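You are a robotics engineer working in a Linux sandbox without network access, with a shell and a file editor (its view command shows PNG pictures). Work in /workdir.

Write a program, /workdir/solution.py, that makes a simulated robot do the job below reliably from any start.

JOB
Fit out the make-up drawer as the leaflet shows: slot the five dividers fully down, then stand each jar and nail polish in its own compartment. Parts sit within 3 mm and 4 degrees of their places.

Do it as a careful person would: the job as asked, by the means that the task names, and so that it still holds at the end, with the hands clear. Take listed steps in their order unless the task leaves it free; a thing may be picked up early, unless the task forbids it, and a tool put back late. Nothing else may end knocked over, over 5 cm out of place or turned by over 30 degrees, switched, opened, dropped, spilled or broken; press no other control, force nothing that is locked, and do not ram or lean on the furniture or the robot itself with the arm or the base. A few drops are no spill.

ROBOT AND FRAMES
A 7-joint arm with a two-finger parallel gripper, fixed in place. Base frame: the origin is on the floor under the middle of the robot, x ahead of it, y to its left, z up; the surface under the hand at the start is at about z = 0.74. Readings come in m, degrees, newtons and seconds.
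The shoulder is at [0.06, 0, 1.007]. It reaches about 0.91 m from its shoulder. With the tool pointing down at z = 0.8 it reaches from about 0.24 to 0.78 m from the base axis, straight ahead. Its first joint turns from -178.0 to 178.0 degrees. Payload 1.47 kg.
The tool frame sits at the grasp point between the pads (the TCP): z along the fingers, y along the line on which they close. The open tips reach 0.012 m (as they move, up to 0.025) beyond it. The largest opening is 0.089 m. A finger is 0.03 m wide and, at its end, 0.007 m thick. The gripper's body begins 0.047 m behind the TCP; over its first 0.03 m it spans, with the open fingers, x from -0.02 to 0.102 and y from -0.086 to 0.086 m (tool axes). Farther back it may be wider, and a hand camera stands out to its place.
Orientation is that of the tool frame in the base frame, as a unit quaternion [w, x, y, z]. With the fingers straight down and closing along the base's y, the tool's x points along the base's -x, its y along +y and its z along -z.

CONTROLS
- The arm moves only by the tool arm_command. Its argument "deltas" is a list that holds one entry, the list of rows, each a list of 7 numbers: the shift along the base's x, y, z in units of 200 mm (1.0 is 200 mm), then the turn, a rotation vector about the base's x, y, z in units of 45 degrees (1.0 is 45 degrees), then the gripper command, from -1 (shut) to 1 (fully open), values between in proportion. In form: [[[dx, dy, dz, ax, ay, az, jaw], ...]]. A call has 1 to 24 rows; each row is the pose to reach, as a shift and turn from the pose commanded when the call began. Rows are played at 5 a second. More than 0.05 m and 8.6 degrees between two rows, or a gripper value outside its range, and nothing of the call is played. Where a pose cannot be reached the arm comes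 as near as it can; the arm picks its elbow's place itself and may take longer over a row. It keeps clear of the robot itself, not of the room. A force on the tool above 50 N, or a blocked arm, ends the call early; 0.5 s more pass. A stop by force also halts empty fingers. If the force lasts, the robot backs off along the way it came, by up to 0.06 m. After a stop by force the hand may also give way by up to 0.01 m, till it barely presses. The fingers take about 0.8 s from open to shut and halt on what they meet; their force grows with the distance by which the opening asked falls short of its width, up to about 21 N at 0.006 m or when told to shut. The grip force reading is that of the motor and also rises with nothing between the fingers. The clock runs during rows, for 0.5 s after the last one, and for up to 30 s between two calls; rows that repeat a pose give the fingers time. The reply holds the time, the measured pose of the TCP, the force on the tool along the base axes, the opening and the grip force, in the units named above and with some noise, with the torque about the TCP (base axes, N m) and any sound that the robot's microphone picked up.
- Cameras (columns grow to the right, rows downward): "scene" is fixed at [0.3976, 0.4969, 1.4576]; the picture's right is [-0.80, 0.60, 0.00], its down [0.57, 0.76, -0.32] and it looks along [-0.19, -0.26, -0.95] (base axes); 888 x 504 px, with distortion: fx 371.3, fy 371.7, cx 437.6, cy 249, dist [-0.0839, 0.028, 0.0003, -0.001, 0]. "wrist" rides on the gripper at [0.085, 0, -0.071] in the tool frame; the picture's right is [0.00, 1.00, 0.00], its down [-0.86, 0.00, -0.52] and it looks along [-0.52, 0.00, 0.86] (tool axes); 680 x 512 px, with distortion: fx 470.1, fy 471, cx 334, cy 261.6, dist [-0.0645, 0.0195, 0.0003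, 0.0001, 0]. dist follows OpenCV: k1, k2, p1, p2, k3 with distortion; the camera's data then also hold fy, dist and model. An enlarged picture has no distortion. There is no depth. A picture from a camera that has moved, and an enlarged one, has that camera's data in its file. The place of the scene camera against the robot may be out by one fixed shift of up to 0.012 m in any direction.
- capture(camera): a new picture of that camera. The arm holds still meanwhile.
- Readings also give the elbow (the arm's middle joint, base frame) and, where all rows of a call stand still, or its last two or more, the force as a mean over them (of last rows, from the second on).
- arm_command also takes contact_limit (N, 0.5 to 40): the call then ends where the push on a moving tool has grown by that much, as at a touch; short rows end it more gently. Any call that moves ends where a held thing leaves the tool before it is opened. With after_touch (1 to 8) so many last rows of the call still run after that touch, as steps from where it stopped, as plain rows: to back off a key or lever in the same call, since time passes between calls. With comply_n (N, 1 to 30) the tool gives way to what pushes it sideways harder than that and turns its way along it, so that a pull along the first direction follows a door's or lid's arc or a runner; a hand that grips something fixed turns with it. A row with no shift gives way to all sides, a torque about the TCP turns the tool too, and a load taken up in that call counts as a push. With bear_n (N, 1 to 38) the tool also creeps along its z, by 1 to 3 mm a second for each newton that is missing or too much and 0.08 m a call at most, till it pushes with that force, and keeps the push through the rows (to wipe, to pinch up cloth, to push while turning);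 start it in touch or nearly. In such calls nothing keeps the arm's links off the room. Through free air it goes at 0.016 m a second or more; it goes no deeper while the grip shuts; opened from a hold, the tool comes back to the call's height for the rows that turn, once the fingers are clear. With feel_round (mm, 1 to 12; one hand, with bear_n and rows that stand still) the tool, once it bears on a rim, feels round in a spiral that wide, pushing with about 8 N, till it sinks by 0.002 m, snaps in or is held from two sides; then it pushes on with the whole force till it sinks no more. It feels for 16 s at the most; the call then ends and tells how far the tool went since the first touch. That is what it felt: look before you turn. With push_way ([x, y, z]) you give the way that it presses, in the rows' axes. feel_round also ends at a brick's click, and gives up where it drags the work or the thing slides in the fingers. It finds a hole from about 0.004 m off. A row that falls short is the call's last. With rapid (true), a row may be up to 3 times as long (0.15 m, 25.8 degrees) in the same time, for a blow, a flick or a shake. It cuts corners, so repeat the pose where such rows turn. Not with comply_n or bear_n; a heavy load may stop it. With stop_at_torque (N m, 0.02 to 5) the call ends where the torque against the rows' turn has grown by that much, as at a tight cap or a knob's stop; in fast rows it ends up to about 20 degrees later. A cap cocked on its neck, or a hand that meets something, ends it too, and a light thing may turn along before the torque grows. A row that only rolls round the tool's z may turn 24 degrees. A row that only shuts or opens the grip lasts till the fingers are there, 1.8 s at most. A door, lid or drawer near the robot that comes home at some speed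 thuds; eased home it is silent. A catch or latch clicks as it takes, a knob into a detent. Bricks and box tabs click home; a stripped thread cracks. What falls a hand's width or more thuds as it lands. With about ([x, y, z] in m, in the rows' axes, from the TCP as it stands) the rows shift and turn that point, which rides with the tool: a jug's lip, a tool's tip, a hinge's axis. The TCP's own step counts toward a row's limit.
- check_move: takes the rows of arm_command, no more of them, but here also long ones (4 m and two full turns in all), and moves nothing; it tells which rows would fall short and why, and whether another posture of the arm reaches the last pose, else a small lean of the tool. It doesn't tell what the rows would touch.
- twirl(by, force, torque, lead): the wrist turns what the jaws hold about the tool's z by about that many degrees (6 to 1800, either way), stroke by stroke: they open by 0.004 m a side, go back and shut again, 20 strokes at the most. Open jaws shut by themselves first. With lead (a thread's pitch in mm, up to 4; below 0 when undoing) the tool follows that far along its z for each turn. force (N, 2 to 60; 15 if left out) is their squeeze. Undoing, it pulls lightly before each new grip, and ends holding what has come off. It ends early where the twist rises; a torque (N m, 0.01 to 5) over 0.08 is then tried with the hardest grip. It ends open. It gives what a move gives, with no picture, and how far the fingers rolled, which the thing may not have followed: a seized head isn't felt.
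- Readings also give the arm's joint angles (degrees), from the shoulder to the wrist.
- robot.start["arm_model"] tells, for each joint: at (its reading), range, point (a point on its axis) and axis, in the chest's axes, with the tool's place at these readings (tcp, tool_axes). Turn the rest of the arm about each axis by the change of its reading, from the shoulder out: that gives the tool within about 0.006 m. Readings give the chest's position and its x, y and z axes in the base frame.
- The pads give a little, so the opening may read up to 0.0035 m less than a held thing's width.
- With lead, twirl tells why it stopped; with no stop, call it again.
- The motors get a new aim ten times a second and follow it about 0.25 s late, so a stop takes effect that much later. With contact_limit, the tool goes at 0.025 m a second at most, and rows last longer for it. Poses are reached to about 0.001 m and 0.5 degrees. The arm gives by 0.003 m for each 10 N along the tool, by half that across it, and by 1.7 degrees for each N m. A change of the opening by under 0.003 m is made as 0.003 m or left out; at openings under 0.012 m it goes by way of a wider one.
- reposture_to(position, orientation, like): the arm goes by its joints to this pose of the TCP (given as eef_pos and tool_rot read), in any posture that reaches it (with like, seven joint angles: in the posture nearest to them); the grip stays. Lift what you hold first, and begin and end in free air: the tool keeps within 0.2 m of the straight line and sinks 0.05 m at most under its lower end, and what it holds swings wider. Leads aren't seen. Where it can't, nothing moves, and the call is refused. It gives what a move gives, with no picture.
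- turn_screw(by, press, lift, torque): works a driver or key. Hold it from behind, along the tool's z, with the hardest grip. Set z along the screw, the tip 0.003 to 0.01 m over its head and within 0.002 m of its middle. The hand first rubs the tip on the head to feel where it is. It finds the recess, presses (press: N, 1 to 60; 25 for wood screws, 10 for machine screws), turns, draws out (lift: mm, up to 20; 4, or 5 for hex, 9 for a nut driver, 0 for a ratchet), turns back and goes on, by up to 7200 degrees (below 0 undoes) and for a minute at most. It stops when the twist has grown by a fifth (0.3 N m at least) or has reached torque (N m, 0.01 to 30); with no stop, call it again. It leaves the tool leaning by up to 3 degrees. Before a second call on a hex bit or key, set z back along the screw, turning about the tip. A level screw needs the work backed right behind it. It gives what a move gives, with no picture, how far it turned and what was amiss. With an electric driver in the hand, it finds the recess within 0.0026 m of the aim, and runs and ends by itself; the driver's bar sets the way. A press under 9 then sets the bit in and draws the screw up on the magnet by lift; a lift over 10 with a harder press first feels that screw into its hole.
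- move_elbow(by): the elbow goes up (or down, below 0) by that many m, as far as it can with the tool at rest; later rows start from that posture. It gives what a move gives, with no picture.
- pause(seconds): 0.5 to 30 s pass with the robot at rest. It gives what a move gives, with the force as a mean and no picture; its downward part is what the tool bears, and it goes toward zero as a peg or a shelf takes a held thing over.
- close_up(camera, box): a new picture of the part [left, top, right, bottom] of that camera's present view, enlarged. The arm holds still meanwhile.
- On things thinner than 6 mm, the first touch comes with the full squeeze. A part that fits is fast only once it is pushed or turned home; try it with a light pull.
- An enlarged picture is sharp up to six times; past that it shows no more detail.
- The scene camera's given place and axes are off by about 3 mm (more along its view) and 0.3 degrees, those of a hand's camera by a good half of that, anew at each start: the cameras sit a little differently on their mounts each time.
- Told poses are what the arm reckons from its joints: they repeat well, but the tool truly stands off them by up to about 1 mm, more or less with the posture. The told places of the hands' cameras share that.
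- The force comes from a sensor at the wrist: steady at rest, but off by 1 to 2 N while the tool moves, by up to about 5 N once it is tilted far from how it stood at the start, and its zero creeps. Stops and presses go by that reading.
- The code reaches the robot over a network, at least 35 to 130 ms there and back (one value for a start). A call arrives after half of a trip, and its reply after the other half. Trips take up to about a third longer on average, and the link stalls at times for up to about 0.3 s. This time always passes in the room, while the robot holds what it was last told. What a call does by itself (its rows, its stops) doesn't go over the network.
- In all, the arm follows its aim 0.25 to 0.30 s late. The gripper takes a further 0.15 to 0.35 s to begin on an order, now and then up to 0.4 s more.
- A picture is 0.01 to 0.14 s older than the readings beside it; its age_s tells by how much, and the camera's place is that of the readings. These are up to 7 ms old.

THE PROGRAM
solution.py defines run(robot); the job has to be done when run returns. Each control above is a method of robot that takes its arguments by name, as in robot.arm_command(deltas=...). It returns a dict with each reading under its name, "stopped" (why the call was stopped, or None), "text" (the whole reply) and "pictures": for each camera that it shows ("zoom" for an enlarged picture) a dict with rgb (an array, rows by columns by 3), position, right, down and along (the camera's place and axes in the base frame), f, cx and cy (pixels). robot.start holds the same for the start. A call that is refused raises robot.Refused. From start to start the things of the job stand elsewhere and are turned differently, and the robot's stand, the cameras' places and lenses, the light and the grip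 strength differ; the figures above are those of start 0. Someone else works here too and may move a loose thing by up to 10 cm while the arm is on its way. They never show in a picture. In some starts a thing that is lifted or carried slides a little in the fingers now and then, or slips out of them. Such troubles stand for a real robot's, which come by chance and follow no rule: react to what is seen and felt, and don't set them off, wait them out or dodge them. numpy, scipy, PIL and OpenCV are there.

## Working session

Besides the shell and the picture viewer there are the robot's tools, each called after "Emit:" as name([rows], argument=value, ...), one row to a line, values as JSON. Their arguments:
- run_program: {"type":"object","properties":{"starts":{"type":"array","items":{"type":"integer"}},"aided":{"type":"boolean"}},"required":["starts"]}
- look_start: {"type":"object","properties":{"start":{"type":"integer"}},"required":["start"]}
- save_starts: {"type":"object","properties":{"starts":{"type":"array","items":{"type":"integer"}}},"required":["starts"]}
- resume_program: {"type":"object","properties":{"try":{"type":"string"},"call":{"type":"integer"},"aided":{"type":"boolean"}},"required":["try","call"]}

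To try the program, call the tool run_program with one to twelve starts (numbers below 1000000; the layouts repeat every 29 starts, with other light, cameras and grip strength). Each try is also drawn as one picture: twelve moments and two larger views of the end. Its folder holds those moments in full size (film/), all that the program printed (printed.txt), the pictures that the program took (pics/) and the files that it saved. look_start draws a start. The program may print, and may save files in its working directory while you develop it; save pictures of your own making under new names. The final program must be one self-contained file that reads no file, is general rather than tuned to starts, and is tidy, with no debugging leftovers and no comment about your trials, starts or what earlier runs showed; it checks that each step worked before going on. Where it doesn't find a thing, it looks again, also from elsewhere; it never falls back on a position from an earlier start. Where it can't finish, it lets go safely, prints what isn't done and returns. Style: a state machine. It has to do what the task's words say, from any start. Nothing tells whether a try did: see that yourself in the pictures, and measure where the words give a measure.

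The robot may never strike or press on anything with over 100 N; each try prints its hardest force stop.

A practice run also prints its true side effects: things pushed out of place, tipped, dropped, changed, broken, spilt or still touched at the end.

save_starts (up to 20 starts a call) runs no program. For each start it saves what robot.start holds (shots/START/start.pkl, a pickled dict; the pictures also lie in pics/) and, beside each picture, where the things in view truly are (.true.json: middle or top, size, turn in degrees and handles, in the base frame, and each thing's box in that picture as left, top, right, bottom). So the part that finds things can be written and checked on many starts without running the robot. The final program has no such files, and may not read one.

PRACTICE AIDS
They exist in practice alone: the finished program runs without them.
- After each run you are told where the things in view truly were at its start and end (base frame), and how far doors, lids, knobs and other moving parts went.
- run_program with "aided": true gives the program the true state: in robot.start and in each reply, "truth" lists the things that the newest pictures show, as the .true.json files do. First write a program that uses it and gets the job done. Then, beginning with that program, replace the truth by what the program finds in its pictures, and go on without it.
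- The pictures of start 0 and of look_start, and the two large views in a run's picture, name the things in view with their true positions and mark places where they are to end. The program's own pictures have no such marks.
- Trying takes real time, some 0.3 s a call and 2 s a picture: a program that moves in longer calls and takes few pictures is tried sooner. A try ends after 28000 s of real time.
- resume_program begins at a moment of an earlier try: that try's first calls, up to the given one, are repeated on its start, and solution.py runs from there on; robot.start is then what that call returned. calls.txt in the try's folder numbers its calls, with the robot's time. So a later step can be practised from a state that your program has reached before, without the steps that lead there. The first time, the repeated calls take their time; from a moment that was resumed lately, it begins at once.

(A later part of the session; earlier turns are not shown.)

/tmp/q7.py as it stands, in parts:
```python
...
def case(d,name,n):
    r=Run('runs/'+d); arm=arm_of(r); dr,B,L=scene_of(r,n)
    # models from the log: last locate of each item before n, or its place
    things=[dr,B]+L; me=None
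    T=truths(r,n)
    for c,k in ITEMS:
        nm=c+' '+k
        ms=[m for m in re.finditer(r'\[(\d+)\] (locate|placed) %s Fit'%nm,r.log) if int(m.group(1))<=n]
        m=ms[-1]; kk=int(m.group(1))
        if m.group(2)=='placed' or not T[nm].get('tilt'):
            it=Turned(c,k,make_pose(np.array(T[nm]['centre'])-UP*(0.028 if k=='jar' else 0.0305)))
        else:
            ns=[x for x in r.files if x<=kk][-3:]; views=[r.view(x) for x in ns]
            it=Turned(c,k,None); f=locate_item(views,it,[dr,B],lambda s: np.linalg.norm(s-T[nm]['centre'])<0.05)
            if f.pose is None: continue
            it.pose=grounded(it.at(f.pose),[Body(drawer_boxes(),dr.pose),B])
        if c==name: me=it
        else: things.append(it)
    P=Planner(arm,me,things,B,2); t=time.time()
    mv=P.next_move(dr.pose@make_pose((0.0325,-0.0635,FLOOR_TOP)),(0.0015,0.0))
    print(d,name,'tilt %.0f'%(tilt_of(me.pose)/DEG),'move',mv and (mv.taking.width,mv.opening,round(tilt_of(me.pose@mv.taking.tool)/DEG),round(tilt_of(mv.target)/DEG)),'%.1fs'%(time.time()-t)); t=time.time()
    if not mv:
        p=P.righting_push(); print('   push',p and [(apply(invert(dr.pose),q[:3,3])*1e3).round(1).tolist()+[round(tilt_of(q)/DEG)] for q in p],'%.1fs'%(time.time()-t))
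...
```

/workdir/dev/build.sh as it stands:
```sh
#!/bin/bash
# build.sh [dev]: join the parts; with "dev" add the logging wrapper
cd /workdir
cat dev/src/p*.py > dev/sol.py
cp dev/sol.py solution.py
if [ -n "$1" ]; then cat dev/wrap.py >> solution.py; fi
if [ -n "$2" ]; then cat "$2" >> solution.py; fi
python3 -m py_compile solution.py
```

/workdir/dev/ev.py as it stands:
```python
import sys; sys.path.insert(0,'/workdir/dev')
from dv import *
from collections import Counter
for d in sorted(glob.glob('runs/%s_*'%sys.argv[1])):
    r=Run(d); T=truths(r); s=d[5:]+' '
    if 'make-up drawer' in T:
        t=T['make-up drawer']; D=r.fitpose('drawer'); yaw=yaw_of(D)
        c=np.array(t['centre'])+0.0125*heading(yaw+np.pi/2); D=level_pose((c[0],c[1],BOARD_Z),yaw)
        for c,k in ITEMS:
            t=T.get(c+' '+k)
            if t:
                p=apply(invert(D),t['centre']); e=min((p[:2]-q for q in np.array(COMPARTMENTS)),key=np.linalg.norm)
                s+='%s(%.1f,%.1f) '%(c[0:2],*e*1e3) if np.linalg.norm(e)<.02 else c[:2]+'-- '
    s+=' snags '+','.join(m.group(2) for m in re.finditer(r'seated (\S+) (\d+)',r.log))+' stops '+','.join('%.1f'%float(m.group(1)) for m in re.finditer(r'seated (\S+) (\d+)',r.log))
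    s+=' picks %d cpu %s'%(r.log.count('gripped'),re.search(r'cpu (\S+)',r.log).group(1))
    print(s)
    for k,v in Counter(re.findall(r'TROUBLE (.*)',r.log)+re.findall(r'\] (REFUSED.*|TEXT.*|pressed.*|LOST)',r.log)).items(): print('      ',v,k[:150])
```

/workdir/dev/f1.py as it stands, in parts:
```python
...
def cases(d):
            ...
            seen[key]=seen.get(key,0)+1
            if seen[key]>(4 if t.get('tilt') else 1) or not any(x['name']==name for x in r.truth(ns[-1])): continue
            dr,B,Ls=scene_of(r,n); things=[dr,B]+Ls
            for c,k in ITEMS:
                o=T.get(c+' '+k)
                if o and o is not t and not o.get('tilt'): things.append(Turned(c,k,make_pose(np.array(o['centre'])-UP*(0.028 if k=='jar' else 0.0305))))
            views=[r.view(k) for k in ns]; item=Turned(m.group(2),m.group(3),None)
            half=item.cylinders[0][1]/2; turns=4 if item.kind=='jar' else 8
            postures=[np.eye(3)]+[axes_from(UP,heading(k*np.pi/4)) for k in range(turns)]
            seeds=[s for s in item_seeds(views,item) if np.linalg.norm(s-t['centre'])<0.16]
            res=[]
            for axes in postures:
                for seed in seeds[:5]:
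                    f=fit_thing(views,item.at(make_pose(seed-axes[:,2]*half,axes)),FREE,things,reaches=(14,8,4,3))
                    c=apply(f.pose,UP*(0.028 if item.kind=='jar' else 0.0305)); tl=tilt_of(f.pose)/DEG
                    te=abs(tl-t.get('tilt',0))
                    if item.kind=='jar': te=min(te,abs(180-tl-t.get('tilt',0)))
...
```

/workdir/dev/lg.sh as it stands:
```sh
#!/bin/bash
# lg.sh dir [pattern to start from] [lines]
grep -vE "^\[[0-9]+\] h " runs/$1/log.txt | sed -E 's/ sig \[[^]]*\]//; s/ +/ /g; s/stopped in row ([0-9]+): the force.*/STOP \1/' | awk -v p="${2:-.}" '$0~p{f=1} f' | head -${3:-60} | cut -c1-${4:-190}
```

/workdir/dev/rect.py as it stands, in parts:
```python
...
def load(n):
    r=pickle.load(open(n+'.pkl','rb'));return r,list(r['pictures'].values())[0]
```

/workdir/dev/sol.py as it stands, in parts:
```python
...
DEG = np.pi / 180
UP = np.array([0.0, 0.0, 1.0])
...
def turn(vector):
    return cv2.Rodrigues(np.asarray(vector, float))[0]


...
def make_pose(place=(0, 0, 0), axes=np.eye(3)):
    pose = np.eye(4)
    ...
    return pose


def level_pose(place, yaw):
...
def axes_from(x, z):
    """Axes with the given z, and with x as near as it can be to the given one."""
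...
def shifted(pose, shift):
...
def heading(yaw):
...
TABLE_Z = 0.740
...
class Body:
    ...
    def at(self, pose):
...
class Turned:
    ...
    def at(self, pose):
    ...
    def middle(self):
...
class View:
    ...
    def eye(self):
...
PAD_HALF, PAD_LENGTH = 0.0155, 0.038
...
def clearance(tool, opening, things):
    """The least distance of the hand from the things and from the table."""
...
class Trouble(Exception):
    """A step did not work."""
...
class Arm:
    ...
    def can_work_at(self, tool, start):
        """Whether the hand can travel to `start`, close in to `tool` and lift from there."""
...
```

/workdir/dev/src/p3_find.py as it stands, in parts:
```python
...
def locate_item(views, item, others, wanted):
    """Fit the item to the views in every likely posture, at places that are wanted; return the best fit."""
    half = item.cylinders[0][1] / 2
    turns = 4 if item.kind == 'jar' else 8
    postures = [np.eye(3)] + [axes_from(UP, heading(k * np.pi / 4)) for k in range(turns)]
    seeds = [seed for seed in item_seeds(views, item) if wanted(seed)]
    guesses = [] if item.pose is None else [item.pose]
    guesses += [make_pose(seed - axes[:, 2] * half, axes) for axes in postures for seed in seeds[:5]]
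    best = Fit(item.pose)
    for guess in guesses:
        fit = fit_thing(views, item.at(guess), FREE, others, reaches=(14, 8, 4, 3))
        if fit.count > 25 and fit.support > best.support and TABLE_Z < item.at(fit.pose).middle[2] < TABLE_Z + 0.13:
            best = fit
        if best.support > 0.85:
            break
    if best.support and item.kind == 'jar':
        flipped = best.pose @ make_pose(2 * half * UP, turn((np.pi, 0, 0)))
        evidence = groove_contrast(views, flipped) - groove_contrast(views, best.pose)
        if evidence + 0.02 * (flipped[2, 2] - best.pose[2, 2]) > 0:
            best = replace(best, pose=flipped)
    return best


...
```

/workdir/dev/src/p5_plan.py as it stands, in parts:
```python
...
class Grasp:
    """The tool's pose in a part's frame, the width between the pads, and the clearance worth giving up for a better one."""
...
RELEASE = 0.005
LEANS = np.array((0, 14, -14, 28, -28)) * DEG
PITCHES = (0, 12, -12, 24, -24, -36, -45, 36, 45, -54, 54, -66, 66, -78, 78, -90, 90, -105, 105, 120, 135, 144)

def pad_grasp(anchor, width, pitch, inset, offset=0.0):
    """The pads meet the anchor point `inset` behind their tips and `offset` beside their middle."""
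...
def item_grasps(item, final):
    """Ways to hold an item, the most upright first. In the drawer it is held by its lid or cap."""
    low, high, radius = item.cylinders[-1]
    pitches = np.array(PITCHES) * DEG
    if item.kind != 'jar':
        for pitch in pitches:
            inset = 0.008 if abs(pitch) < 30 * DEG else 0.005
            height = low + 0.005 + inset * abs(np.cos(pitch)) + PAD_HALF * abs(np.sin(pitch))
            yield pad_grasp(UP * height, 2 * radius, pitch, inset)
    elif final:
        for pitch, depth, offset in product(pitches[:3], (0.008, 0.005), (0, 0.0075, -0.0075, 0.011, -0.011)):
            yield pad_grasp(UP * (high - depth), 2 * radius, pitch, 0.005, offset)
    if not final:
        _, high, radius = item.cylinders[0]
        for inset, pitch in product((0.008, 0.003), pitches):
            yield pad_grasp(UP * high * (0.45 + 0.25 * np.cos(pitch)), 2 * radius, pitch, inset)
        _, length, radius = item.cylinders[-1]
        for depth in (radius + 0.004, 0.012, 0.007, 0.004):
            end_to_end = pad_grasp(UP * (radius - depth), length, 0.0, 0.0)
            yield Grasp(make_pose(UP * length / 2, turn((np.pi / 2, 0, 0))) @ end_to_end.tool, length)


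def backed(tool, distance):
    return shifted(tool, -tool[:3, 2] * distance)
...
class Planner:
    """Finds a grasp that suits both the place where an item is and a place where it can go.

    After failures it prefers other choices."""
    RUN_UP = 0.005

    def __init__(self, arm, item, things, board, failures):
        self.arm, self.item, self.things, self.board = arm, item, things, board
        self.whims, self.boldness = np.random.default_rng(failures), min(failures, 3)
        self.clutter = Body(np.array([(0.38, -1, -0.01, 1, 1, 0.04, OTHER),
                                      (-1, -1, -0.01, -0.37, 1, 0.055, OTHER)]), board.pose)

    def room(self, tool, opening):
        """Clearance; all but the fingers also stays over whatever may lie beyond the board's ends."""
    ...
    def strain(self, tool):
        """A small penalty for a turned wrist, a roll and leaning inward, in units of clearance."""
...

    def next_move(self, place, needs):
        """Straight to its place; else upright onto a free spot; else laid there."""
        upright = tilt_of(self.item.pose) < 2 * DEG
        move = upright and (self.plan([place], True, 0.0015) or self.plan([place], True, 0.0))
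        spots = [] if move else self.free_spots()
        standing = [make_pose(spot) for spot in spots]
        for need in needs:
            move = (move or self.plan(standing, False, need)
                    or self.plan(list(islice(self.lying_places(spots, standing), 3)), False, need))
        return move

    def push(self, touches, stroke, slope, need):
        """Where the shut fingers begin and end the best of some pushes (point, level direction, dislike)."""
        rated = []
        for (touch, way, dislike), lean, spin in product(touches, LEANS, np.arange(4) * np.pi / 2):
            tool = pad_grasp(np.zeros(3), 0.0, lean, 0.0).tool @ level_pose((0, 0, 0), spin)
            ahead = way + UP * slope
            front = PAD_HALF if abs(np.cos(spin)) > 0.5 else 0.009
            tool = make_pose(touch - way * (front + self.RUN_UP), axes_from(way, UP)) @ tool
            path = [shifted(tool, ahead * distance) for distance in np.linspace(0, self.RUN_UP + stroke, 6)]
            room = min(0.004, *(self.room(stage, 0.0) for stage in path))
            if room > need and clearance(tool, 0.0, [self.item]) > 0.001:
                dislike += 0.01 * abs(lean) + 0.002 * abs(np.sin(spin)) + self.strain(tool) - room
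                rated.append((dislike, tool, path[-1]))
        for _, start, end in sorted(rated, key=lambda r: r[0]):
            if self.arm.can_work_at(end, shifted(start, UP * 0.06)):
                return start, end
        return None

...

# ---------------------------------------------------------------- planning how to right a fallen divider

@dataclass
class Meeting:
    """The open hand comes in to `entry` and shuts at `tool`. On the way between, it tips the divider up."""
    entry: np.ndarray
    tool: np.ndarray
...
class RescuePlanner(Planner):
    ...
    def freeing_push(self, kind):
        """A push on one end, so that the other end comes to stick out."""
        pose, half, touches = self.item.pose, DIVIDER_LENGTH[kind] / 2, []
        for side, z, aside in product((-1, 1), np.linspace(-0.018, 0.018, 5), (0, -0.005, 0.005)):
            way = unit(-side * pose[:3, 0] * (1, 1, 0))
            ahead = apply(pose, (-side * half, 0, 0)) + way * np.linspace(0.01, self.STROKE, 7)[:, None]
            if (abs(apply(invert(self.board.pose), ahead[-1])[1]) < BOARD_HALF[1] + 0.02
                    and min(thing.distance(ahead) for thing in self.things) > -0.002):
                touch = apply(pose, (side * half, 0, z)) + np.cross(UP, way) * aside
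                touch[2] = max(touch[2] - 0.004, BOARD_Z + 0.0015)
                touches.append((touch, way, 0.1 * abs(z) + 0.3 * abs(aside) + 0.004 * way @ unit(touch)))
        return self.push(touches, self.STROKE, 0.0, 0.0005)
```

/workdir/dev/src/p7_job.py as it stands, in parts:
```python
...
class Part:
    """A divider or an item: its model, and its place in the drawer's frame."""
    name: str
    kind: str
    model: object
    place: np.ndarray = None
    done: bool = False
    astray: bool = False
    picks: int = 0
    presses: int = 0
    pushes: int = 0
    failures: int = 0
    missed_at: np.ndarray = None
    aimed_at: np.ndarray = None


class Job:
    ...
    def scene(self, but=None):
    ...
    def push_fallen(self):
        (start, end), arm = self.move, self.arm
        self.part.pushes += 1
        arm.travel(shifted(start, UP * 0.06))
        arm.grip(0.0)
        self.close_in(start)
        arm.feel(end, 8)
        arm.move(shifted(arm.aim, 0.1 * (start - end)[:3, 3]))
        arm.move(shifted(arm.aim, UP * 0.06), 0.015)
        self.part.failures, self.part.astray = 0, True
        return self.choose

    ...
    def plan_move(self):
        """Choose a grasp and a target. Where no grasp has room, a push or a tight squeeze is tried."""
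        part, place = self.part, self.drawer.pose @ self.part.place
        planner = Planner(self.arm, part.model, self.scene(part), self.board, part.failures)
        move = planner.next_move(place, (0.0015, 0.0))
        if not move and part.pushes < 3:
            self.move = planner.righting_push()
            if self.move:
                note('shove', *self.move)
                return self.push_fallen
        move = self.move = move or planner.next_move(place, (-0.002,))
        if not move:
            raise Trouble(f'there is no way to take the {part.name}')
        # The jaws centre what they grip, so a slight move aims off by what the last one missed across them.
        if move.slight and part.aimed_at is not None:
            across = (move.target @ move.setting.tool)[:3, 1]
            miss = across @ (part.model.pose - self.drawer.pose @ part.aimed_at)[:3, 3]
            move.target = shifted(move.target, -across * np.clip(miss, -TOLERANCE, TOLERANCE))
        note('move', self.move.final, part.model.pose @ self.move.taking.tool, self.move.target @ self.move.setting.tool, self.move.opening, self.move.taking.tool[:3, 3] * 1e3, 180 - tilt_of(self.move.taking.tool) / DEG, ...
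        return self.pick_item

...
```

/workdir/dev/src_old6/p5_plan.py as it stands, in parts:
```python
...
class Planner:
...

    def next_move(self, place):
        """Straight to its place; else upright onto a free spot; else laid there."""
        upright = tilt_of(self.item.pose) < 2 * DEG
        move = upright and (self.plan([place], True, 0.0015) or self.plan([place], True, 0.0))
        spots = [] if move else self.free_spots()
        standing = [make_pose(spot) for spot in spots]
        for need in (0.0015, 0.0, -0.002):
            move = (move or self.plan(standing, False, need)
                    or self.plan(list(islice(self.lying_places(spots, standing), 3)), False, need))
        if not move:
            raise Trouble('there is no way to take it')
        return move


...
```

```bash
cd /workdir; cat > /tmp/s1.py <<'E'
import pickle,numpy as np
out=pickle.load(open('/tmp/loc.pkl','rb'))
good=lambda r:r[2]<4.5 and r[3]<7
crit={'support':lambda r:r[0],'count':lambda r:r[1],'n*s':lambda r:r[1]*r[0],'n*s2':lambda r:r[1]*r[0]**2,'n*s3':lambda r:r[1]*r[0]**3,'n*s4':lambda r:r[1]*r[0]**4}
def pick(res,f,stop):
    best=None
    for r in res:
        if r[1]>25 and (best is None or f(r)>f(best)): best=r
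        if best and best[0]>stop: break
    return best
for stop in (0.85,0.92,2):
  for k,f in crit.items():
    s=''
    for sel in (lambda o:o[3]<=5,lambda o:o[3]>5 and not o[5],lambda o:o[3]>5 and o[5]):
        os=[o for o in out if sel(o)]
        ps=[pick(o[6],f,stop) for o in os]
        s+=' | %d/%d (possible %d)'%(sum(bool(p) and good(p) for p in ps),len(os),sum(any(good(r) for r in o[6]) for o in os))
    print(stop,k,s)
for o in out:
    p=pick(o[6],crit['n*s2'],0.85)
    if not(p and good(p)): print(o[:6],p and np.round(p,2),[np.round(r,2).tolist() for r in o[6] if good(r)][:1])
E
python3 /tmp/s1.py
```

```text
0.85 support  | 106/112 (possible 106) | 74/96 (possible 75) | 13/36 (possible 14)
0.85 count  | 106/112 (possible 106) | 74/96 (possible 75) | 13/36 (possible 14)
0.85 n*s  | 106/112 (possible 106) | 74/96 (possible 75) | 13/36 (possible 14)
0.85 n*s2  | 106/112 (possible 106) | 74/96 (possible 75) | 13/36 (possible 14)
0.85 n*s3  | 106/112 (possible 106) | 74/96 (possible 75) | 13/36 (possible 14)
0.85 n*s4  | 106/112 (possible 106) | 74/96 (possible 75) | 13/36 (possible 14)
0.92 support  | 106/112 (possible 106) | 74/96 (possible 75) | 13/36 (possible 14)
0.92 count  | 106/112 (possible 106) | 74/96 (possible 75) | 13/36 (possible 14)
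0.92 n*s  | 106/112 (possible 106) | 74/96 (possible 75) | 13/36 (possible 14)
0.92 n*s2  | 106/112 (possible 106) | 74/96 (possible 75) | 13/36 (possible 14)
0.92 n*s3  | 106/112 (possible 106) | 74/96 (possible 75) | 13/36 (possible 14)
0.92 n*s4  | 106/112 (possible 106) | 74/96 (possible 75) | 13/36 (possible 14)
2 support  | 106/112 (possible 106) | 74/96 (possible 75) | 13/36 (possible 14)
2 count  | 106/112 (possible 106) | 74/96 (possible 75) | 13/36 (possible 14)
2 n*s  | 106/112 (possible 106) | 74/96 (possible 75) | 13/36 (possible 14)
2 n*s2  | 106/112 (possible 106) | 74/96 (possible 75) | 13/36 (possible 14)
2 n*s3  | 106/112 (possible 106) | 74/96 (possible 75) | 13/36 (possible 14)
2 n*s4  | 106/112 (possible 106) | 74/96 (possible 75) | 13/36 (possible 14)
('runs/024_start1', 379, 'pink jar', 0, 2, np.True_) [ 0.65 54.    4.28 10.39] []
('runs/024_start1', 423, 'blue jar', 53, 2, np.True_) [ 0.45 41.   15.11 15.5 ] []
('runs/024_start1', 425, 'blue jar', 53, 3, np.True_) [ 0.36 54.    6.91 33.33] []
('runs/024_start1', 453, 'teal nail polish', 113, 2, np.True_) [ 0.34 54.    9.1  33.51] []
('runs/024_start1', 456, 'teal nail polish', 113, 3, np.True_) [ 0.35 86.    8.12 29.4 ] []
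('runs/024_start1', 578, 'yellow jar', 90, 2, np.True_) None []
('runs/024_start1', 580, 'yellow jar', 90, 3, np.True_) [ 0.29 35.    5.28 10.34] []
('runs/024_start1', 588, 'blue jar', 53, 2, np.True_) [ 0.41 36.   16.36  1.56] []
('runs/024_start1', 590, 'blue jar', 53, 3, np.True_) [ 0.35 52.   13.32 31.24] []
('runs/024_start1', 745, 'yellow jar', 90, 2, np.True_) [ 0.28 28.    5.98  3.11] []
('runs/024_start10', 355, 'pink jar', 90, 2, np.False_) None []
('runs/024_start10', 357, 'pink jar', 90, 3, np.False_) None []
('runs/024_start10', 399, 'blue jar', 42, 2, np.True_) [ 0.46 35.    6.73 11.37] []
('runs/024_start10', 401, 'blue jar', 42, 3, np.True_) [ 0.49 60.    7.69 11.27] []
('runs/024_start10', 461, 'purple nail polish', 90, 2, np.False_) [ 0.85 35.   22.98  8.88] []
('runs/024_start10', 464, 'purple nail polish', 90, 3, np.False_) [ 0.71 83.   16.84  9.33] []
('runs/024_start10', 598, 'blue jar', 0, 2, np.True_) [ 0.57 56.    8.57 24.82] []
('runs/024_start10', 635, 'teal nail polish', 90, 3, np.False_) [  0.62 156.     1.89   8.49] []
('runs/024_start13', 407, 'pink jar', 90, 2, np.False_) [ 0.64 30.   15.04 84.5 ] []
('runs/024_start13', 453, 'blue jar', 90, 2, np.False_) None []
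('runs/024_start13', 455, 'blue jar', 90, 3, np.False_) None []
('runs/024_start13', 485, 'teal nail polish', 90, 2, np.False_) [ 0.52 73.    4.27  8.53] []
('runs/024_start13', 488, 'teal nail polish', 90, 3, np.False_) [ 0.49 78.    4.3   9.33] []
('runs/024_start13', 523, 'purple nail polish', 48, 2, np.True_) [ 0.48 45.   29.05 81.46] []
('runs/024_start13', 526, 'purple nail polish', 48, 3, np.True_) [ 0.41 67.   11.58 45.54] []
('runs/024_start13', 556, 'red nail polish', 62, 2, np.False_) [ 0.93 28.    4.05 58.8 ] []
('runs/024_start13', 559, 'red nail polish', 62, 3, np.False_) [ 0.93 28.    4.05 58.8 ] []
('runs/024_start13', 715, 'purple nail polish', 47, 2, np.True_) [ 0.38 55.    1.84  8.79] []
('runs/024_start13', 717, 'purple nail polish', 47, 3, np.True_) [ 0.31 50.   22.39 67.  ] []
('runs/024_start13', 756, 'red nail polish', 62, 2, np.False_) [  0.66 108.     6.33  18.61] []
('runs/024_start13', 864, 'red nail polish', 60, 2, np.False_) [  0.63 103.     3.49   9.74] []
('runs/024_start2', 451, 'pink jar', 0, 2, np.True_) [ 0.56 52.    9.21 22.47] []
('runs/024_start2', 474, 'yellow jar', 90, 2, np.False_) [ 0.69 38.    8.35  4.09] []
('runs/024_start2', 497, 'blue jar', 0, 2, np.True_) [ 0.5  54.    4.41  7.22] []
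('runs/024_start2', 684, 'red nail polish', 90, 2, np.False_) [ 0.86 37.   25.01 28.51] []
('runs/024_start2', 687, 'red nail polish', 90, 3, np.False_) [ 0.86 37.   25.01 28.51] []
('runs/024_start2', 758, 'blue jar', 48, 2, np.True_) [ 0.39 45.    9.18 41.7 ] []
('runs/024_start4', 372, 'pink jar', 90, 2, np.False_) [ 0.96 27.   14.95  3.75] []
('runs/024_start4', 374, 'pink jar', 90, 3, np.False_) [ 0.96 27.   14.95  3.75] []
('runs/024_start4', 446, 'teal nail polish', 90, 2, np.False_) [ 0.31 28.   36.94 20.47] [[0.0, 0.0, 3.99, 0.0]]
('runs/024_start4', 509, 'red nail polish', 90, 2, np.False_) None []
('runs/024_start4', 512, 'red nail polish', 90, 3, np.False_) None []
('runs/024_start6', 353, 'pink jar', 47, 2, np.True_) [ 0.5  45.    1.59 17.2 ] []
('runs/024_start6', 355, 'pink jar', 47, 3, np.True_) [ 0.47 59.    5.06 33.53] []
('runs/024_start6', 382, 'yellow jar', 0, 2, np.True_) [ 0.46 31.   19.33 56.31] []
('runs/024_start6', 477, 'purple nail polish', 0, 2, np.True_) [ 0.37 49.   11.51 10.77] []
('runs/024_start6', 531, 'pink jar', 51, 2, np.True_) [ 0.5  46.   11.48 36.71] []
('runs/024_start6', 640, 'blue jar', 53, 2, np.True_) [ 0.48 48.   13.79  1.52] [[0.39, 38.0, 3.89, 2.78]]
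('runs/023_start347', 541, 'red nail polish', 55, 2, np.True_) [ 0.6  54.   33.44 39.46] []
('runs/023_start347', 544, 'red nail polish', 55, 3, np.True_) [ 0.53 84.   33.4  37.53] []
('runs/023_start347', 548, 'red nail polish', 55, 2, np.True_) [ 0.61 40.   32.49 31.67] []
```

```bash
cd /workdir; sed -i 's|postures=\[np.eye(3)\]+\[axes_from(UP,heading(k\*np.pi/4)) for k in range(turns)\]|postures=[np.eye(3)]+[axes_from(UP,heading(k*np.pi/4)) for k in range(turns)]+[axes_from(UP,heading(k*np.pi/4)+0.8*UP) for k in range(8)]|' dev/f1.py; grep -c "0.8\*UP" dev/f1.py; OMP_NUM_THREADS=1 python3 dev/f1.py; python3 /tmp/s1.py | grep -v "np.False_" 
```

```text
1
244
0.85 support  | 106/112 (possible 106) | 77/96 (possible 80) | 24/36 (possible 28)
0.85 count  | 106/112 (possible 106) | 77/96 (possible 80) | 27/36 (possible 28)
0.85 n*s  | 106/112 (possible 106) | 77/96 (possible 80) | 27/36 (possible 28)
0.85 n*s2  | 106/112 (possible 106) | 77/96 (possible 80) | 27/36 (possible 28)
0.85 n*s3  | 106/112 (possible 106) | 77/96 (possible 80) | 26/36 (possible 28)
0.85 n*s4  | 106/112 (possible 106) | 77/96 (possible 80) | 26/36 (possible 28)
0.92 support  | 106/112 (possible 106) | 77/96 (possible 80) | 24/36 (possible 28)
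0.92 count  | 106/112 (possible 106) | 77/96 (possible 80) | 27/36 (possible 28)
0.92 n*s  | 106/112 (possible 106) | 77/96 (possible 80) | 27/36 (possible 28)
0.92 n*s2  | 106/112 (possible 106) | 77/96 (possible 80) | 27/36 (possible 28)
0.92 n*s3  | 106/112 (possible 106) | 77/96 (possible 80) | 26/36 (possible 28)
0.92 n*s4  | 106/112 (possible 106) | 77/96 (possible 80) | 26/36 (possible 28)
2 support  | 106/112 (possible 106) | 77/96 (possible 80) | 24/36 (possible 28)
2 count  | 106/112 (possible 106) | 77/96 (possible 80) | 27/36 (possible 28)
2 n*s  | 106/112 (possible 106) | 77/96 (possible 80) | 27/36 (possible 28)
2 n*s2  | 106/112 (possible 106) | 77/96 (possible 80) | 27/36 (possible 28)
2 n*s3  | 106/112 (possible 106) | 77/96 (possible 80) | 26/36 (possible 28)
2 n*s4  | 106/112 (possible 106) | 77/96 (possible 80) | 26/36 (possible 28)
('runs/024_start1', 379, 'pink jar', 0, 2, np.True_) [ 0.65 54.    4.28 10.39] []
('runs/024_start1', 423, 'blue jar', 53, 2, np.True_) [ 0.53 50.   12.51  1.45] []
('runs/024_start1', 453, 'teal nail polish', 113, 2, np.True_) [ 0.34 54.    9.1  33.51] []
('runs/024_start1', 456, 'teal nail polish', 113, 3, np.True_) [ 0.35 86.    8.12 29.4 ] []
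('runs/024_start1', 578, 'yellow jar', 90, 2, np.True_) [ 0.35 27.   15.16 53.76] []
('runs/024_start1', 580, 'yellow jar', 90, 3, np.True_) [ 0.32 38.   14.26 56.28] []
('runs/024_start1', 745, 'yellow jar', 90, 2, np.True_) [ 0.28 28.    5.98  3.11] []
('runs/024_start10', 399, 'blue jar', 42, 2, np.True_) [ 0.56 29.   21.68 40.71] []
('runs/024_start10', 401, 'blue jar', 42, 3, np.True_) [ 0.59 65.    4.62  6.76] [[0.38, 48.0, 4.48, 1.59]]
('runs/024_start10', 598, 'blue jar', 0, 2, np.True_) [ 0.57 56.    8.57 24.82] []
('runs/024_start13', 523, 'purple nail polish', 48, 2, np.True_) [ 0.48 45.   29.05 81.46] []
('runs/024_start2', 451, 'pink jar', 0, 2, np.True_) [ 0.6  61.    9.38 34.77] []
('runs/024_start2', 497, 'blue jar', 0, 2, np.True_) [ 0.5  54.    4.41  7.22] []
('runs/024_start6', 382, 'yellow jar', 0, 2, np.True_) [ 0.65 64.   12.26 34.67] []
('runs/024_start6', 477, 'purple nail polish', 0, 2, np.True_) [ 0.37 49.   11.51 10.77] []
```

```bash
cd /workdir; python3 - <<'E'
p='dev/src/p5_plan.py'; s=open(p).read()
old=s[s.index("\n    def push(self, touches, stroke, slope, need):"):s.index("\n\n# ---------------------------------------------------------------- planning how to right")]
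s=s.replace(old,'').replace("    RUN_UP = 0.005\n","")
s=s.replace("        return self.push(touches, self.STROKE, 0.0, 0.0005)\n","""        return self.push(touches)

    def push(self, touches):
        \"\"\"Where the shut fingers begin and end the best of some pushes (point, direction, dislike).\"\"\"
        rated = []
        for (touch, way, dislike), lean, spin in product(touches, LEANS, np.arange(4) * np.pi / 2):
            tool = pad_grasp(np.zeros(3), 0.0, lean, 0.0).tool @ level_pose((0, 0, 0), spin)
            run_up = 0.008 + (PAD_HALF if abs(np.cos(spin)) > 0.5 else 0.009)
            tool = make_pose(touch - way * run_up, axes_from(way, UP)) @ tool
            path = [shifted(tool, way * distance) for distance in np.linspace(0, self.STROKE + 0.008, 4)]
            room = min(0.004, *(self.room(stage, 0.0) for stage in path))
            if room > 0.0005 and clearance(tool, 0.0, [self.item]) > 0.001:
                dislike += 0.01 * abs(lean) + 0.002 * abs(np.sin(spin)) + self.strain(tool) - room
                rated.append((dislike, tool, path[-1]))
        for _, start, end in sorted(rated, key=lambda r: r[0]):
            if self.arm.can_work_at(end, shifted(start, UP * 0.06)):
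                return start, end
        return None
""")
s=s.replace("""            yield Grasp(make_pose(UP * length / 2, turn((np.pi / 2, 0, 0))) @ end_to_end.tool, length)
""","""            yield Grasp(make_pose(UP * length / 2, turn((np.pi / 2, 0, 0))) @ end_to_end.tool, length)
        for pitch in pitches[abs(np.sin(pitches)) > 0.7]:
            yield pad_grasp(UP * (length - 0.003), 2 * radius, pitch, 0.002)
""")
s=s.replace("def next_move(self, place, needs):","def next_move(self, place):").replace("for need in needs:","for need in (0.0015, 0.0, -0.002):")
s=s.replace("LEANS = np.array((0, 14, -14, 28, -28)) * DEG\n","").replace("""right a fallen divider

@dataclass""","""right a fallen divider

LEANS = np.array((0, 14, -14, 28, -28)) * DEG


@dataclass""")
open(p,'w').write(s)

p='dev/src/p7_job.py'; s=open(p).read()
old=s[s.index('        """Choose a grasp and a target. Where no grasp'):s.index("        if not move:\n            raise Trouble(f'there is no way")]
s=s.replace(old,'''        part, place = self.part, self.drawer.pose @ self.part.place
        move = self.move = Planner(self.arm, part.model, self.scene(part), self.board, part.failures).next_move(place)
''')
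s=s.replace("    pushes: int = 0\n","").replace("        self.part.pushes += 1\n","")
open(p,'w').write(s)

p='dev/src/p3_find.py'; s=open(p).read()
s=s.replace("""    turns = 4 if item.kind == 'jar' else 8
    postures = [np.eye(3)] + [axes_from(UP, heading(k * np.pi / 4)) for k in range(turns)]
""","""    lying = [heading(k * np.pi / 4) for k in range(4 if item.kind == 'jar' else 8)]
    leaning = [heading(k * np.pi / 4) + 0.8 * UP for k in range(8)]
    postures = [np.eye(3)] + [axes_from(UP, axis) for axis in lying + leaning]
""")
s=s.replace("""        if fit.count > 25 and fit.support > best.support and TABLE_Z < item.at(fit.pose).middle[2] < TABLE_Z + 0.13:
            best = fit
""","""        if fit.count > 25 and TABLE_Z < item.at(fit.pose).middle[2] < TABLE_Z + 0.13:
            best = max(best, fit, key=lambda f: f.count * f.support ** 2)
""")
open(p,'w').write(s)
E
dev/build.sh dev /tmp/extra.py; sed -i 's/,(0.0015,0.0))/)/; /if not mv:/,+1d' /tmp/q7.py; python3 /tmp/q7.py
```

```text
023_start347 red tilt 59 move (0.0162, 0.0212, 138, 90) 11.3s
024_start13 red tilt 63 move (0.0162, 0.0382, 129, 0) 0.1s
024_start13 purple tilt 46 move (0.0162, 0.0212, 158, 0) 20.2s
```

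Emit:
resume_program(try="023_start347", call=533, aided=true)

```text
start 347: the program ran to its end; ended at 941 s after 116 calls; force stops 0; side effects: none; picture: runs/028_start347/film.png
truly, at the start (base frame, m): make-up drawer middle [0.238, 0.486, 0.788], turned -46.0 degrees; long divider middle [0.005, 0.713, 0.769], turned 44.0 degrees; long divider middle [0.028, 0.689, 0.769], turned 44.0 degrees; short divider middle [0.052, 0.664, 0.769], turned 44.0 degrees; short divider middle [0.075, 0.64, 0.769], turned 44.0 degrees; short divider middle [0.099, 0.615, 0.769], turned 44.0 degrees; pink jar middle [0.327, 0.13, 0.777], turned -60.0 degrees; blue jar middle [0.176, 0.289, 0.777], turned -144.0 degrees; yellow jar middle [0.525, 0.203, 0.764], turned -143.0 degrees; red nail polish middle [0.43, 0.395, 0.779], turned -70.0 degrees; purple nail polish middle [0.466, 0.487, 0.779], turned -180.0 degrees; teal nail polish middle [0.319, 0.265, 0.779], turned -46.0 degrees; green work board middle [0.23, 0.479, 0.751], turned -46.0 degrees
truly, at the end (base frame, m): make-up drawer middle [0.238, 0.486, 0.788], turned -46.0 degrees; long divider middle [0.223, 0.473, 0.775], turned 134.0 degrees; long divider middle [0.27, 0.517, 0.775], turned 134.0 degrees; short divider middle [0.201, 0.542, 0.775], turned 44.0 degrees; short divider middle [0.246, 0.495, 0.775], turned 44.0 degrees; short divider middle [0.292, 0.448, 0.775], turned 44.0 degrees; pink jar middle [0.224, 0.61, 0.783], turned 3.0 degrees; blue jar middle [0.269, 0.562, 0.783], turned -144.0 degrees; yellow jar middle [0.359, 0.469, 0.783], turned -5.0 degrees; red nail polish middle [0.133, 0.522, 0.785], turned -1.0 degrees; purple nail polish middle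 [0.269, 0.472, 0.785], turned 179.0 degrees; teal nail polish middle [0.268, 0.381, 0.785], turned -47.0 degrees; green work board middle [0.23, 0.479, 0.751], turned -46.0 degrees; drawer leaflet middle [0.454, 0.725, 0.873], turned -46.0 degrees
The drawer is fitted out.
```

```bash
cd /workdir; dev/lg.sh 028_start347 . 60 200; python3 dev/ev.py 028
```

```text
[0] == find_item red nail polish
[0] == search_item red nail polish
[5] drawer Fit([245.2 496.5 749.3] yaw -46.10 tilt 0.04 sup 0.83 n 192)
[5] locate red nail polish Fit([331.6 435.7 767.5] yaw 51.73 tilt 54.90 sup 0.88 n 95)
[5] == find_item red nail polish
[9] locate red nail polish Fit([332.9 435. 771.1] yaw 60.04 tilt 56.86 sup 0.60 n 73)
[11] locate red nail polish Fit([331.7 434.4 769.8] yaw 89.60 tilt 54.01 sup 0.66 n 137)
[11] == plan_move red nail polish
[11] move False P([301.2 406.9 822.2] yaw 64.33 tilt 142.8) P([414.6 270.8 789.4] yaw 81.98 tilt 168.0) 0.0212 [19.479 11.2462 62.7809] 78 False
[11] == pick_item red nail polish
[15] hover Fit([333.4 433.8 769.6] yaw 60.05 tilt 54.10 sup 0.42 n 26)
[15] refined P([331.9 434.2 769.9] yaw 60.05 tilt 54.0)
[19] gripped R([301.5 406.4 822.3] F[0.7, 0.8, 0.5] T[0.04, -0.02, 0.05] w15.2 ff28.0 )
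[20] == leave_edge red nail polish
[20] == carry_item red nail polish
[25] == set_item red nail polish
[28] TROUBLE set_item stopped in row 2: the held thing left the tool; the commanded pose is now the measured one
[28] == recover red nail polish
[29] == find_item red nail polish
[37] locate red nail polish Fit([415.5 337.5 766.1] yaw 90.89 tilt 89.97 sup 0.85 n 130)
[37] == plan_move red nail polish
[37] move False P([415.7 272.7 781. ] yaw 89.95 tilt 135.0) P([407.5 313.5 814.6] yaw -165.00 tilt 135.0) 0.0382 [14.1385 0. 65.6342] 45 False
[37] == pick_item red nail polish
[42] hover Fit([416.4 336.7 766.8] yaw -89.61 tilt 90.00 sup 0.63 n 55)
[42] refined P([416.2 336.7 766.8] yaw -87.93 tilt 90.0)
[46] gripped R([415.9 271.4 781.2] F[0.0, -0.1, -0.5] T[0.07, 0.02, 0.06] w16.4 ff27.4 )
[47] == leave_edge red nail polish
[47] == carry_item red nail polish
[52] == set_item red nail polish
[55] set P([421.6 317.4 749.7] yaw -0.06 tilt 0.1) [0.4754 0.225 0.6819] R([407.9 313.7 815.3] F[-0.1, -0.1, 0.0] T[-0.03, -0.02, 0.03] w16.4 ff27.9 STOP 7
[57] == find_item red nail polish
[66] locate red nail polish Fit([421.2 318.8 749.2] yaw -0.00 tilt 0.53 sup 0.91 n 155)
[66] == plan_move red nail polish
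[66] move True P([420.9 318.5 811. ] yaw 75.00 tilt 180.0) P([131.9 522.7 817. ] yaw 43.90 tilt 180.0) 0.0382 [ 0. 0. 61.9949] 0 False
[66] == pick_item red nail polish
[71] hover Fit([421.4 317.7 749.1] yaw 0.00 tilt 0.00 sup 0.89 n 38)
[71] refined P([421.2 318.2 749.1] yaw 0.00 tilt 0.0)
[75] gripped R([421.6 317.7 810.9] F[0.6, 0.0, 0.0] T[-0.05, 0.04, 0.03] w17.2 ff27.9 )
[76] == leave_edge red nail polish
[76] == carry_item red nail polish
[79] drawer Fit([246.3 495.2 749.7] yaw -46.17 tilt 0.06 sup 0.82 n 65)
[81] == set_item red nail polish
[84] set P([132.6 521.9 754.9] yaw -45.84 tilt 0.4) [-0.3682 0.3174 -0.0936] R([132.9 521.6 816.9] F[0.4, 0.1, 0.0] T[0.02, 0.04, 0.03] w17.2 ff28.2 STOP 8
[86] == check_item red nail polish
[91] drawer Fit([246.1 494.7 749.1] yaw -46.05 tilt 0.06 sup 0.94 n 116)
[91] placed red nail polish Fit([132.8 521.5 755. ] yaw -46.05 tilt 0.00 sup 0.92 n 48) [-0.0005 0.0005 0. ]
[91] == inspect 
[95] drawer Fit([245.5 494.7 749.6] yaw -46.06 tilt 0.14 sup 0.89 n 109)
[95] placed pink jar Fit([222.8 610.2 755. ] yaw -46.06 tilt 0.00 sup 0.75 n 38) [-0.0014 0.0004 0. ]
[99] drawer Fit([245.3 495.3 749.6] yaw -46.16 tilt 0.01 sup 0.94 n 113)
[99] placed yellow jar Fit([358.4 469.1 755. ] yaw -46.16 tilt 0.00 sup 0.92 n 45) [-0.0003 -0.0001 0. ]
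[103] drawer Fit([245.7 494.1 750.4] yaw -46.13 tilt 0.02 sup 0.89 n 126)
[103] placed blue jar Fit([268.5 562.3 755. ] yaw -46.13 tilt 0.00 sup 0.82 n 38) [-0.0008 0.0001 0. ]
[107] drawer Fit([246. 495.3 749.6] yaw -46.22 tilt 0.02 sup 0.97 n 124)
[107] placed teal nail polish Fit([267.6 380.9 755. ] yaw -46.22 tilt 0.00 sup 0.96 n 48) [ 0. -0.0001 0. ]
[111] drawer Fit([245.9 495. 749. ] yaw -46.11 tilt 0.06 sup 0.80 n 135)
[111] placed purple nail polish Fit([267.9 472.5 755. ] yaw -46.11 tilt 0.00 sup 0.82 n 47) [-0.0011 0.0003 0. ]
[115] drawer Fit([246.2 494.9 749.3] yaw -46.04 tilt 0.05 sup 0.98 n 120)
[115] placed red nail polish Fit([132.8 521.8 755. ] yaw -46.04 tilt 0.00 sup 0.93 n 48) [-0.0005 0.0005 0. ]
[115] == withdraw 
028_start347 pi(-1.5,-0.0) ye(-1.3,-0.7) bl(-0.7,-0.9) te(-1.1,-0.3) pu(-0.9,0.1) re(-1.3,0.4)  snags  stops  picks 3 cpu 21.4
       1 set_item stopped in row 2: the held thing left the tool; the commanded pose is now the measured one
```

```bash
cd /workdir; dev/build.sh dev dev/xitem.py
```

```text
(no output)
```

Emit:
run_program(starts=[1,4,13,7,11,14], aided=true)

```text
start 1: the program ran to its end; ended at 1173 s after 752 calls; force stops 0; side effects: none; picture: runs/029_start1/film.png
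truly, at the start (base frame, m): make-up drawer middle [0.286, 0.518, 0.788], turned -46.0 degrees; long divider middle [0.053, 0.744, 0.769], turned 44.0 degrees; long divider middle [0.077, 0.72, 0.769], turned 44.0 degrees; short divider middle [0.1, 0.696, 0.769], turned 44.0 degrees; short divider middle [0.124, 0.671, 0.769], turned 44.0 degrees; short divider middle [0.148, 0.647, 0.769], turned 44.0 degrees; pink jar middle [0.602, 0.424, 0.777], turned 3.0 degrees; blue jar middle [0.395, 0.139, 0.777], turned -164.0 degrees; yellow jar middle [0.277, 0.279, 0.777], turned -171.0 degrees; red nail polish middle [0.546, 0.473, 0.779], turned 121.0 degrees; purple nail polish middle [0.448, 0.379, 0.779], turned 117.0 degrees; teal nail polish middle [0.368, 0.248, 0.779], turned -113.0 degrees; green work board middle [0.279, 0.511, 0.751], turned -46.0 degrees
truly, at the end (base frame, m): make-up drawer middle [0.286, 0.518, 0.788], turned -46.0 degrees; long divider middle [0.272, 0.504, 0.775], turned 134.0 degrees; long divider middle [0.318, 0.548, 0.775], turned 134.0 degrees; short divider middle [0.25, 0.573, 0.775], turned 44.0 degrees; short divider middle [0.295, 0.527, 0.775], turned 44.0 degrees; short divider middle [0.34, 0.479, 0.775], turned 44.0 degrees; pink jar middle [0.275, 0.64, 0.783], turned 91.0 degrees; blue jar middle [0.319, 0.593, 0.783], turned -76.0 degrees; yellow jar middle [0.409, 0.5, 0.783], turned 146.0 degrees; red nail polish middle [0.181, 0.552, 0.785], turned -29.0 degrees; purple nail polish middle [0.318, 0.485, 0.785], turned 34.0 degrees; teal nail polish middle [0.318, 0.411, 0.785], turned 167.0 degrees; green work board middle [0.279, 0.511, 0.751], turned -46.0 degrees; purple t-shirt middle [-0.056, 0.874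, 0.773], its own corners (two of the hem, then the upper outer ends) [[0.0, 0.85, 0.741], [-0.069, 0.852, 0.741], [-0.123, 0.956, 0.744], [-0.049, 0.92, 0.741]], the middle of its top edge [-0.043, 0.904, 0.802], 18% lying open
Not done: purple nail polish - there is no pose to look from

start 4: the program ran to its end; ended at 1910 s after 1198 calls; force stops 0; side effects: none; picture: runs/029_start4/film.png
truly, at the start (base frame, m): make-up drawer middle [0.344, 0.436, 0.788], turned -43.0 degrees; long divider middle [0.101, 0.652, 0.769], turned 47.0 degrees; long divider middle [0.125, 0.629, 0.769], turned 47.0 degrees; short divider middle [0.15, 0.606, 0.769], turned 47.0 degrees; short divider middle [0.175, 0.582, 0.769], turned 47.0 degrees; short divider middle [0.199, 0.559, 0.769], turned 47.0 degrees; pink jar middle [0.67, 0.28, 0.777], turned -130.0 degrees; blue jar middle [0.448, 0.097, 0.777], turned 127.0 degrees; yellow jar middle [0.531, 0.204, 0.777], turned 62.0 degrees; red nail polish middle [0.482, 0.258, 0.779], turned 75.0 degrees; purple nail polish middle [0.534, 0.478, 0.779], turned 131.0 degrees; teal nail polish middle [0.565, 0.351, 0.779], turned -11.0 degrees; green work board middle [0.337, 0.429, 0.751], turned -43.0 degrees
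truly, at the end (base frame, m): make-up drawer middle [0.344, 0.436, 0.788], turned -43.0 degrees; long divider middle [0.33, 0.422, 0.775], turned 137.0 degrees; long divider middle [0.374, 0.468, 0.775], turned 137.0 degrees; short divider middle [0.305, 0.49, 0.775], turned 47.0 degrees; short divider middle [0.352, 0.445, 0.775], turned 46.0 degrees; short divider middle [0.399, 0.401, 0.775], turned 46.0 degrees; pink jar middle [0.675, 0.182, 0.768], turned -63.0 degrees; blue jar middle [0.373, 0.514, 0.783], turned 165.0 degrees; yellow jar middle [0.467, 0.425, 0.783], turned 63.0 degrees; red nail polish middle [0.238, 0.465, 0.785], turned -146.0 degrees; purple nail polish middle [0.376, 0.425, 0.785], turned 7.0 degrees; teal nail polish middle [0.421, 0.376, 0.789], turned -55.0 degrees; green work board middle [0.337, 0.429, 0.751], turned -43.0 degrees; drawer leaflet middle [0.539, 0.7, 0.873], turned -48.0 degrees
Not done: pink jar, teal nail polish - the teal nail polish is not where it was

start 13: the program ran to its end; ended at 1804 s after 1158 calls; force stops 0; side effects: none; picture: runs/029_start13/film.png
truly, at the start (base frame, m): make-up drawer middle [0.271, 0.46, 0.788], turned -47.0 degrees; long divider middle [0.041, 0.691, 0.769], turned 43.0 degrees; long divider middle [0.065, 0.666, 0.769], turned 43.0 degrees; short divider middle [0.088, 0.641, 0.769], turned 43.0 degrees; short divider middle [0.111, 0.616, 0.769], turned 43.0 degrees; short divider middle [0.134, 0.591, 0.769], turned 43.0 degrees; pink jar middle [0.565, 0.31, 0.777], turned 32.0 degrees; blue jar middle [0.381, 0.103, 0.777], turned 132.0 degrees; yellow jar middle [0.476, 0.192, 0.777], turned -62.0 degrees; red nail polish middle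 [0.449, 0.329, 0.779], turned 113.0 degrees; purple nail polish middle [0.528, 0.405, 0.779], turned 15.0 degrees; teal nail polish middle [0.4, 0.276, 0.779], turned -35.0 degrees; folded teal t-shirt middle [0.631, 0.09, 0.771], turned -44.0 degrees; folded teal t-shirt middle [0.634, 0.099, 0.75], turned -46.0 degrees
truly, at the end (base frame, m): make-up drawer middle [0.27, 0.46, 0.788], turned -47.0 degrees; long divider middle [0.256, 0.447, 0.775], turned 133.0 degrees; long divider middle [0.303, 0.49, 0.775], turned 133.0 degrees; short divider middle [0.235, 0.516, 0.775], turned 43.0 degrees; short divider middle [0.279, 0.468, 0.775], turned 43.0 degrees; short divider middle [0.323, 0.421, 0.775], turned 43.0 degrees; pink jar middle [0.261, 0.584, 0.783], turned -102.0 degrees; blue jar middle [0.304, 0.534, 0.783], turned 167.0 degrees; yellow jar middle [0.475, 0.269, 0.777], turned 148.0 degrees; red nail polish middle [0.168, 0.498, 0.785], turned 12.0 degrees; purple nail polish middle [0.301, 0.444, 0.785], turned -109.0 degrees; teal nail polish middle [0.3, 0.353, 0.785], turned 28.0 degrees; green work board middle [0.263, 0.453, 0.751], turned -47.0 degrees; drawer leaflet middle [0.45, 0.735, 0.873], turned -38.0 degrees
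Not done: yellow jar - something is in the way of the yellow jar

start 7: the program ran to its end; ended at 1833 s after 1147 calls; force stops 0; side effects: none; picture: runs/029_start7/film.png
truly, at the start (base frame, m): make-up drawer middle [0.498, 0.262, 0.788], turned -89.0 degrees; long divider middle [0.485, 0.587, 0.769], turned 1.0 degrees; long divider middle [0.486, 0.553, 0.769], turned 1.0 degrees; short divider middle [0.486, 0.519, 0.769], turned 1.0 degrees; short divider middle [0.486, 0.485, 0.769], turned 1.0 degrees; short divider middle [0.487, 0.451, 0.769], turned 1.0 degrees; pink jar middle [0.622, -0.03, 0.777], turned 158.0 degrees; blue jar middle [0.55, -0.036, 0.777], turned 84.0 degrees; yellow jar middle [0.397, -0.033, 0.777], turned 165.0 degrees; red nail polish middle [0.512, 0.03, 0.779], turned 125.0 degrees; purple nail polish middle [0.603, 0.065, 0.779], turned 136.0 degrees; teal nail polish middle [0.442, 0.068, 0.779], turned -8.0 degrees
truly, at the end (base frame, m): make-up drawer middle [0.499, 0.262, 0.788], turned -89.0 degrees; long divider middle [0.479, 0.262, 0.775], turned 91.0 degrees; long divider middle [0.543, 0.262, 0.775], turned 91.0 degrees; short divider middle [0.51, 0.327, 0.775], turned 1.0 degrees; short divider middle [0.511, 0.262, 0.775], turned 1.0 degrees; short divider middle [0.512, 0.197, 0.775], turned 1.0 degrees; pink jar middle [0.574, 0.36, 0.783], turned -97.0 degrees; blue jar middle [0.575, 0.295, 0.783], turned -18.0 degrees; yellow jar middle [0.441, -0.039, 0.777], turned 171.0 degrees; red nail polish middle [0.446, 0.358, 0.785], turned -78.0 degrees; purple nail polish middle [0.51, 0.23, 0.785], turned -168.0 degrees; teal nail polish middle [0.445, 0.032,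 0.767], turned -1.0 degrees; green work board middle [0.488, 0.262, 0.751], turned -89.0 degrees; drawer leaflet middle [0.819, 0.313, 0.873], turned -92.0 degrees
Not done: yellow jar, teal nail polish - the teal nail polish has moved

start 11: the program ran to its end; ended at 2339 s after 1347 calls; force stops 0; side effects: none; picture: runs/029_start11/film.png
truly, at the start (base frame, m): make-up drawer middle [0.234, 0.551, 0.788], turned -44.0 degrees; long divider middle [-0.006, 0.771, 0.769], turned 46.0 degrees; long divider middle [0.019, 0.747, 0.769], turned 46.0 degrees; short divider middle [0.043, 0.723, 0.769], turned 46.0 degrees; short divider middle [0.067, 0.7, 0.769], turned 46.0 degrees; short divider middle [0.092, 0.676, 0.769], turned 46.0 degrees; pink jar middle [0.277, 0.299, 0.777], turned 133.0 degrees; blue jar middle [0.389, 0.217, 0.777], turned -130.0 degrees; yellow jar middle [0.156, 0.385, 0.777], turned 12.0 degrees; red nail polish middle [0.401, 0.363, 0.779], turned 134.0 degrees; purple nail polish middle [0.483, 0.495, 0.779], turned -79.0 degrees; teal nail polish middle [0.437, 0.443, 0.779], turned -51.0 degrees; folded teal t-shirt middle [0.631, 0.16, 0.771], turned -44.0 degrees
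truly, at the end (base frame, m): make-up drawer middle [0.234, 0.551, 0.788], turned -44.0 degrees; long divider middle [0.221, 0.538, 0.775], turned 136.0 degrees; long divider middle [0.265, 0.583, 0.775], turned 136.0 degrees; short divider middle [0.196, 0.606, 0.775], turned 46.0 degrees; short divider middle [0.243, 0.56, 0.775], turned 46.0 degrees; short divider middle [0.29, 0.515, 0.775], turned 46.0 degrees; pink jar middle [0.217, 0.673, 0.783], turned -53.0 degrees; blue jar middle [0.264, 0.63, 0.783], turned 117.0 degrees; yellow jar middle [0.407, 0.3, 0.777], turned 5.0 degrees; red nail polish middle [0.128, 0.582, 0.785], turned -75.0 degrees; purple nail polish middle [0.476, 0.44, 0.779], turned -79.0 degrees; teal nail polish middle [0.268, 0.445, 0.785], turned -148.0 degrees; green work board middle [0.227, 0.544, 0.751], turned -44.0 degrees
Not done: yellow jar, purple nail polish - let go: the held thing left the tool

start 14: the program ran to its end; ended at 1878 s after 1124 calls; force stops 0; side effects: none; picture: runs/029_start14/film.png
truly, at the start (base frame, m): make-up drawer middle [0.263, 0.523, 0.788], turned -45.0 degrees; long divider middle [0.028, 0.748, 0.769], turned 45.0 degrees; long divider middle [0.051, 0.723, 0.769], turned 45.0 degrees; short divider middle [0.075, 0.699, 0.769], turned 45.0 degrees; short divider middle [0.099, 0.675, 0.769], turned 45.0 degrees; short divider middle [0.123, 0.651, 0.769], turned 45.0 degrees; pink jar middle [0.518, 0.405, 0.777], turned -98.0 degrees; blue jar middle [0.419, 0.267, 0.777], turned -73.0 degrees; yellow jar middle [0.304, 0.242, 0.777], turned 135.0 degrees; red nail polish middle [0.429, 0.42, 0.779], turned -128.0 degrees; purple nail polish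 middle [0.46, 0.563, 0.779], turned 150.0 degrees; teal nail polish middle [0.364, 0.341, 0.779], turned -50.0 degrees; folded teal t-shirt middle [0.631, 0.16, 0.771], turned -44.0 degrees
truly, at the end (base frame, m): make-up drawer middle [0.263, 0.523, 0.788], turned -45.0 degrees; long divider middle [0.248, 0.509, 0.775], turned 135.0 degrees; long divider middle [0.294, 0.554, 0.775], turned 135.0 degrees; short divider middle [0.226, 0.578, 0.775], turned 45.0 degrees; short divider middle [0.271, 0.532, 0.775], turned 45.0 degrees; short divider middle [0.317, 0.485, 0.775], turned 44.0 degrees; pink jar middle [0.249, 0.645, 0.783], turned 55.0 degrees; blue jar middle [0.294, 0.599, 0.783], turned -66.0 degrees; yellow jar middle [0.467, 0.371, 0.777], turned 85.0 degrees; red nail polish middle [0.333, 0.45, 0.787], turned -111.0 degrees; purple nail polish middle [0.294, 0.508, 0.785], turned -56.0 degrees; teal nail polish middle [0.295, 0.416, 0.785], turned -43.0 degrees; green work board middle [0.255, 0.516, 0.751], turned -45.0 degrees; drawer leaflet middle [0.496, 0.78, 0.873], turned -47.0 degrees
Not done: yellow jar, red nail polish - the red nail polish has moved
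```

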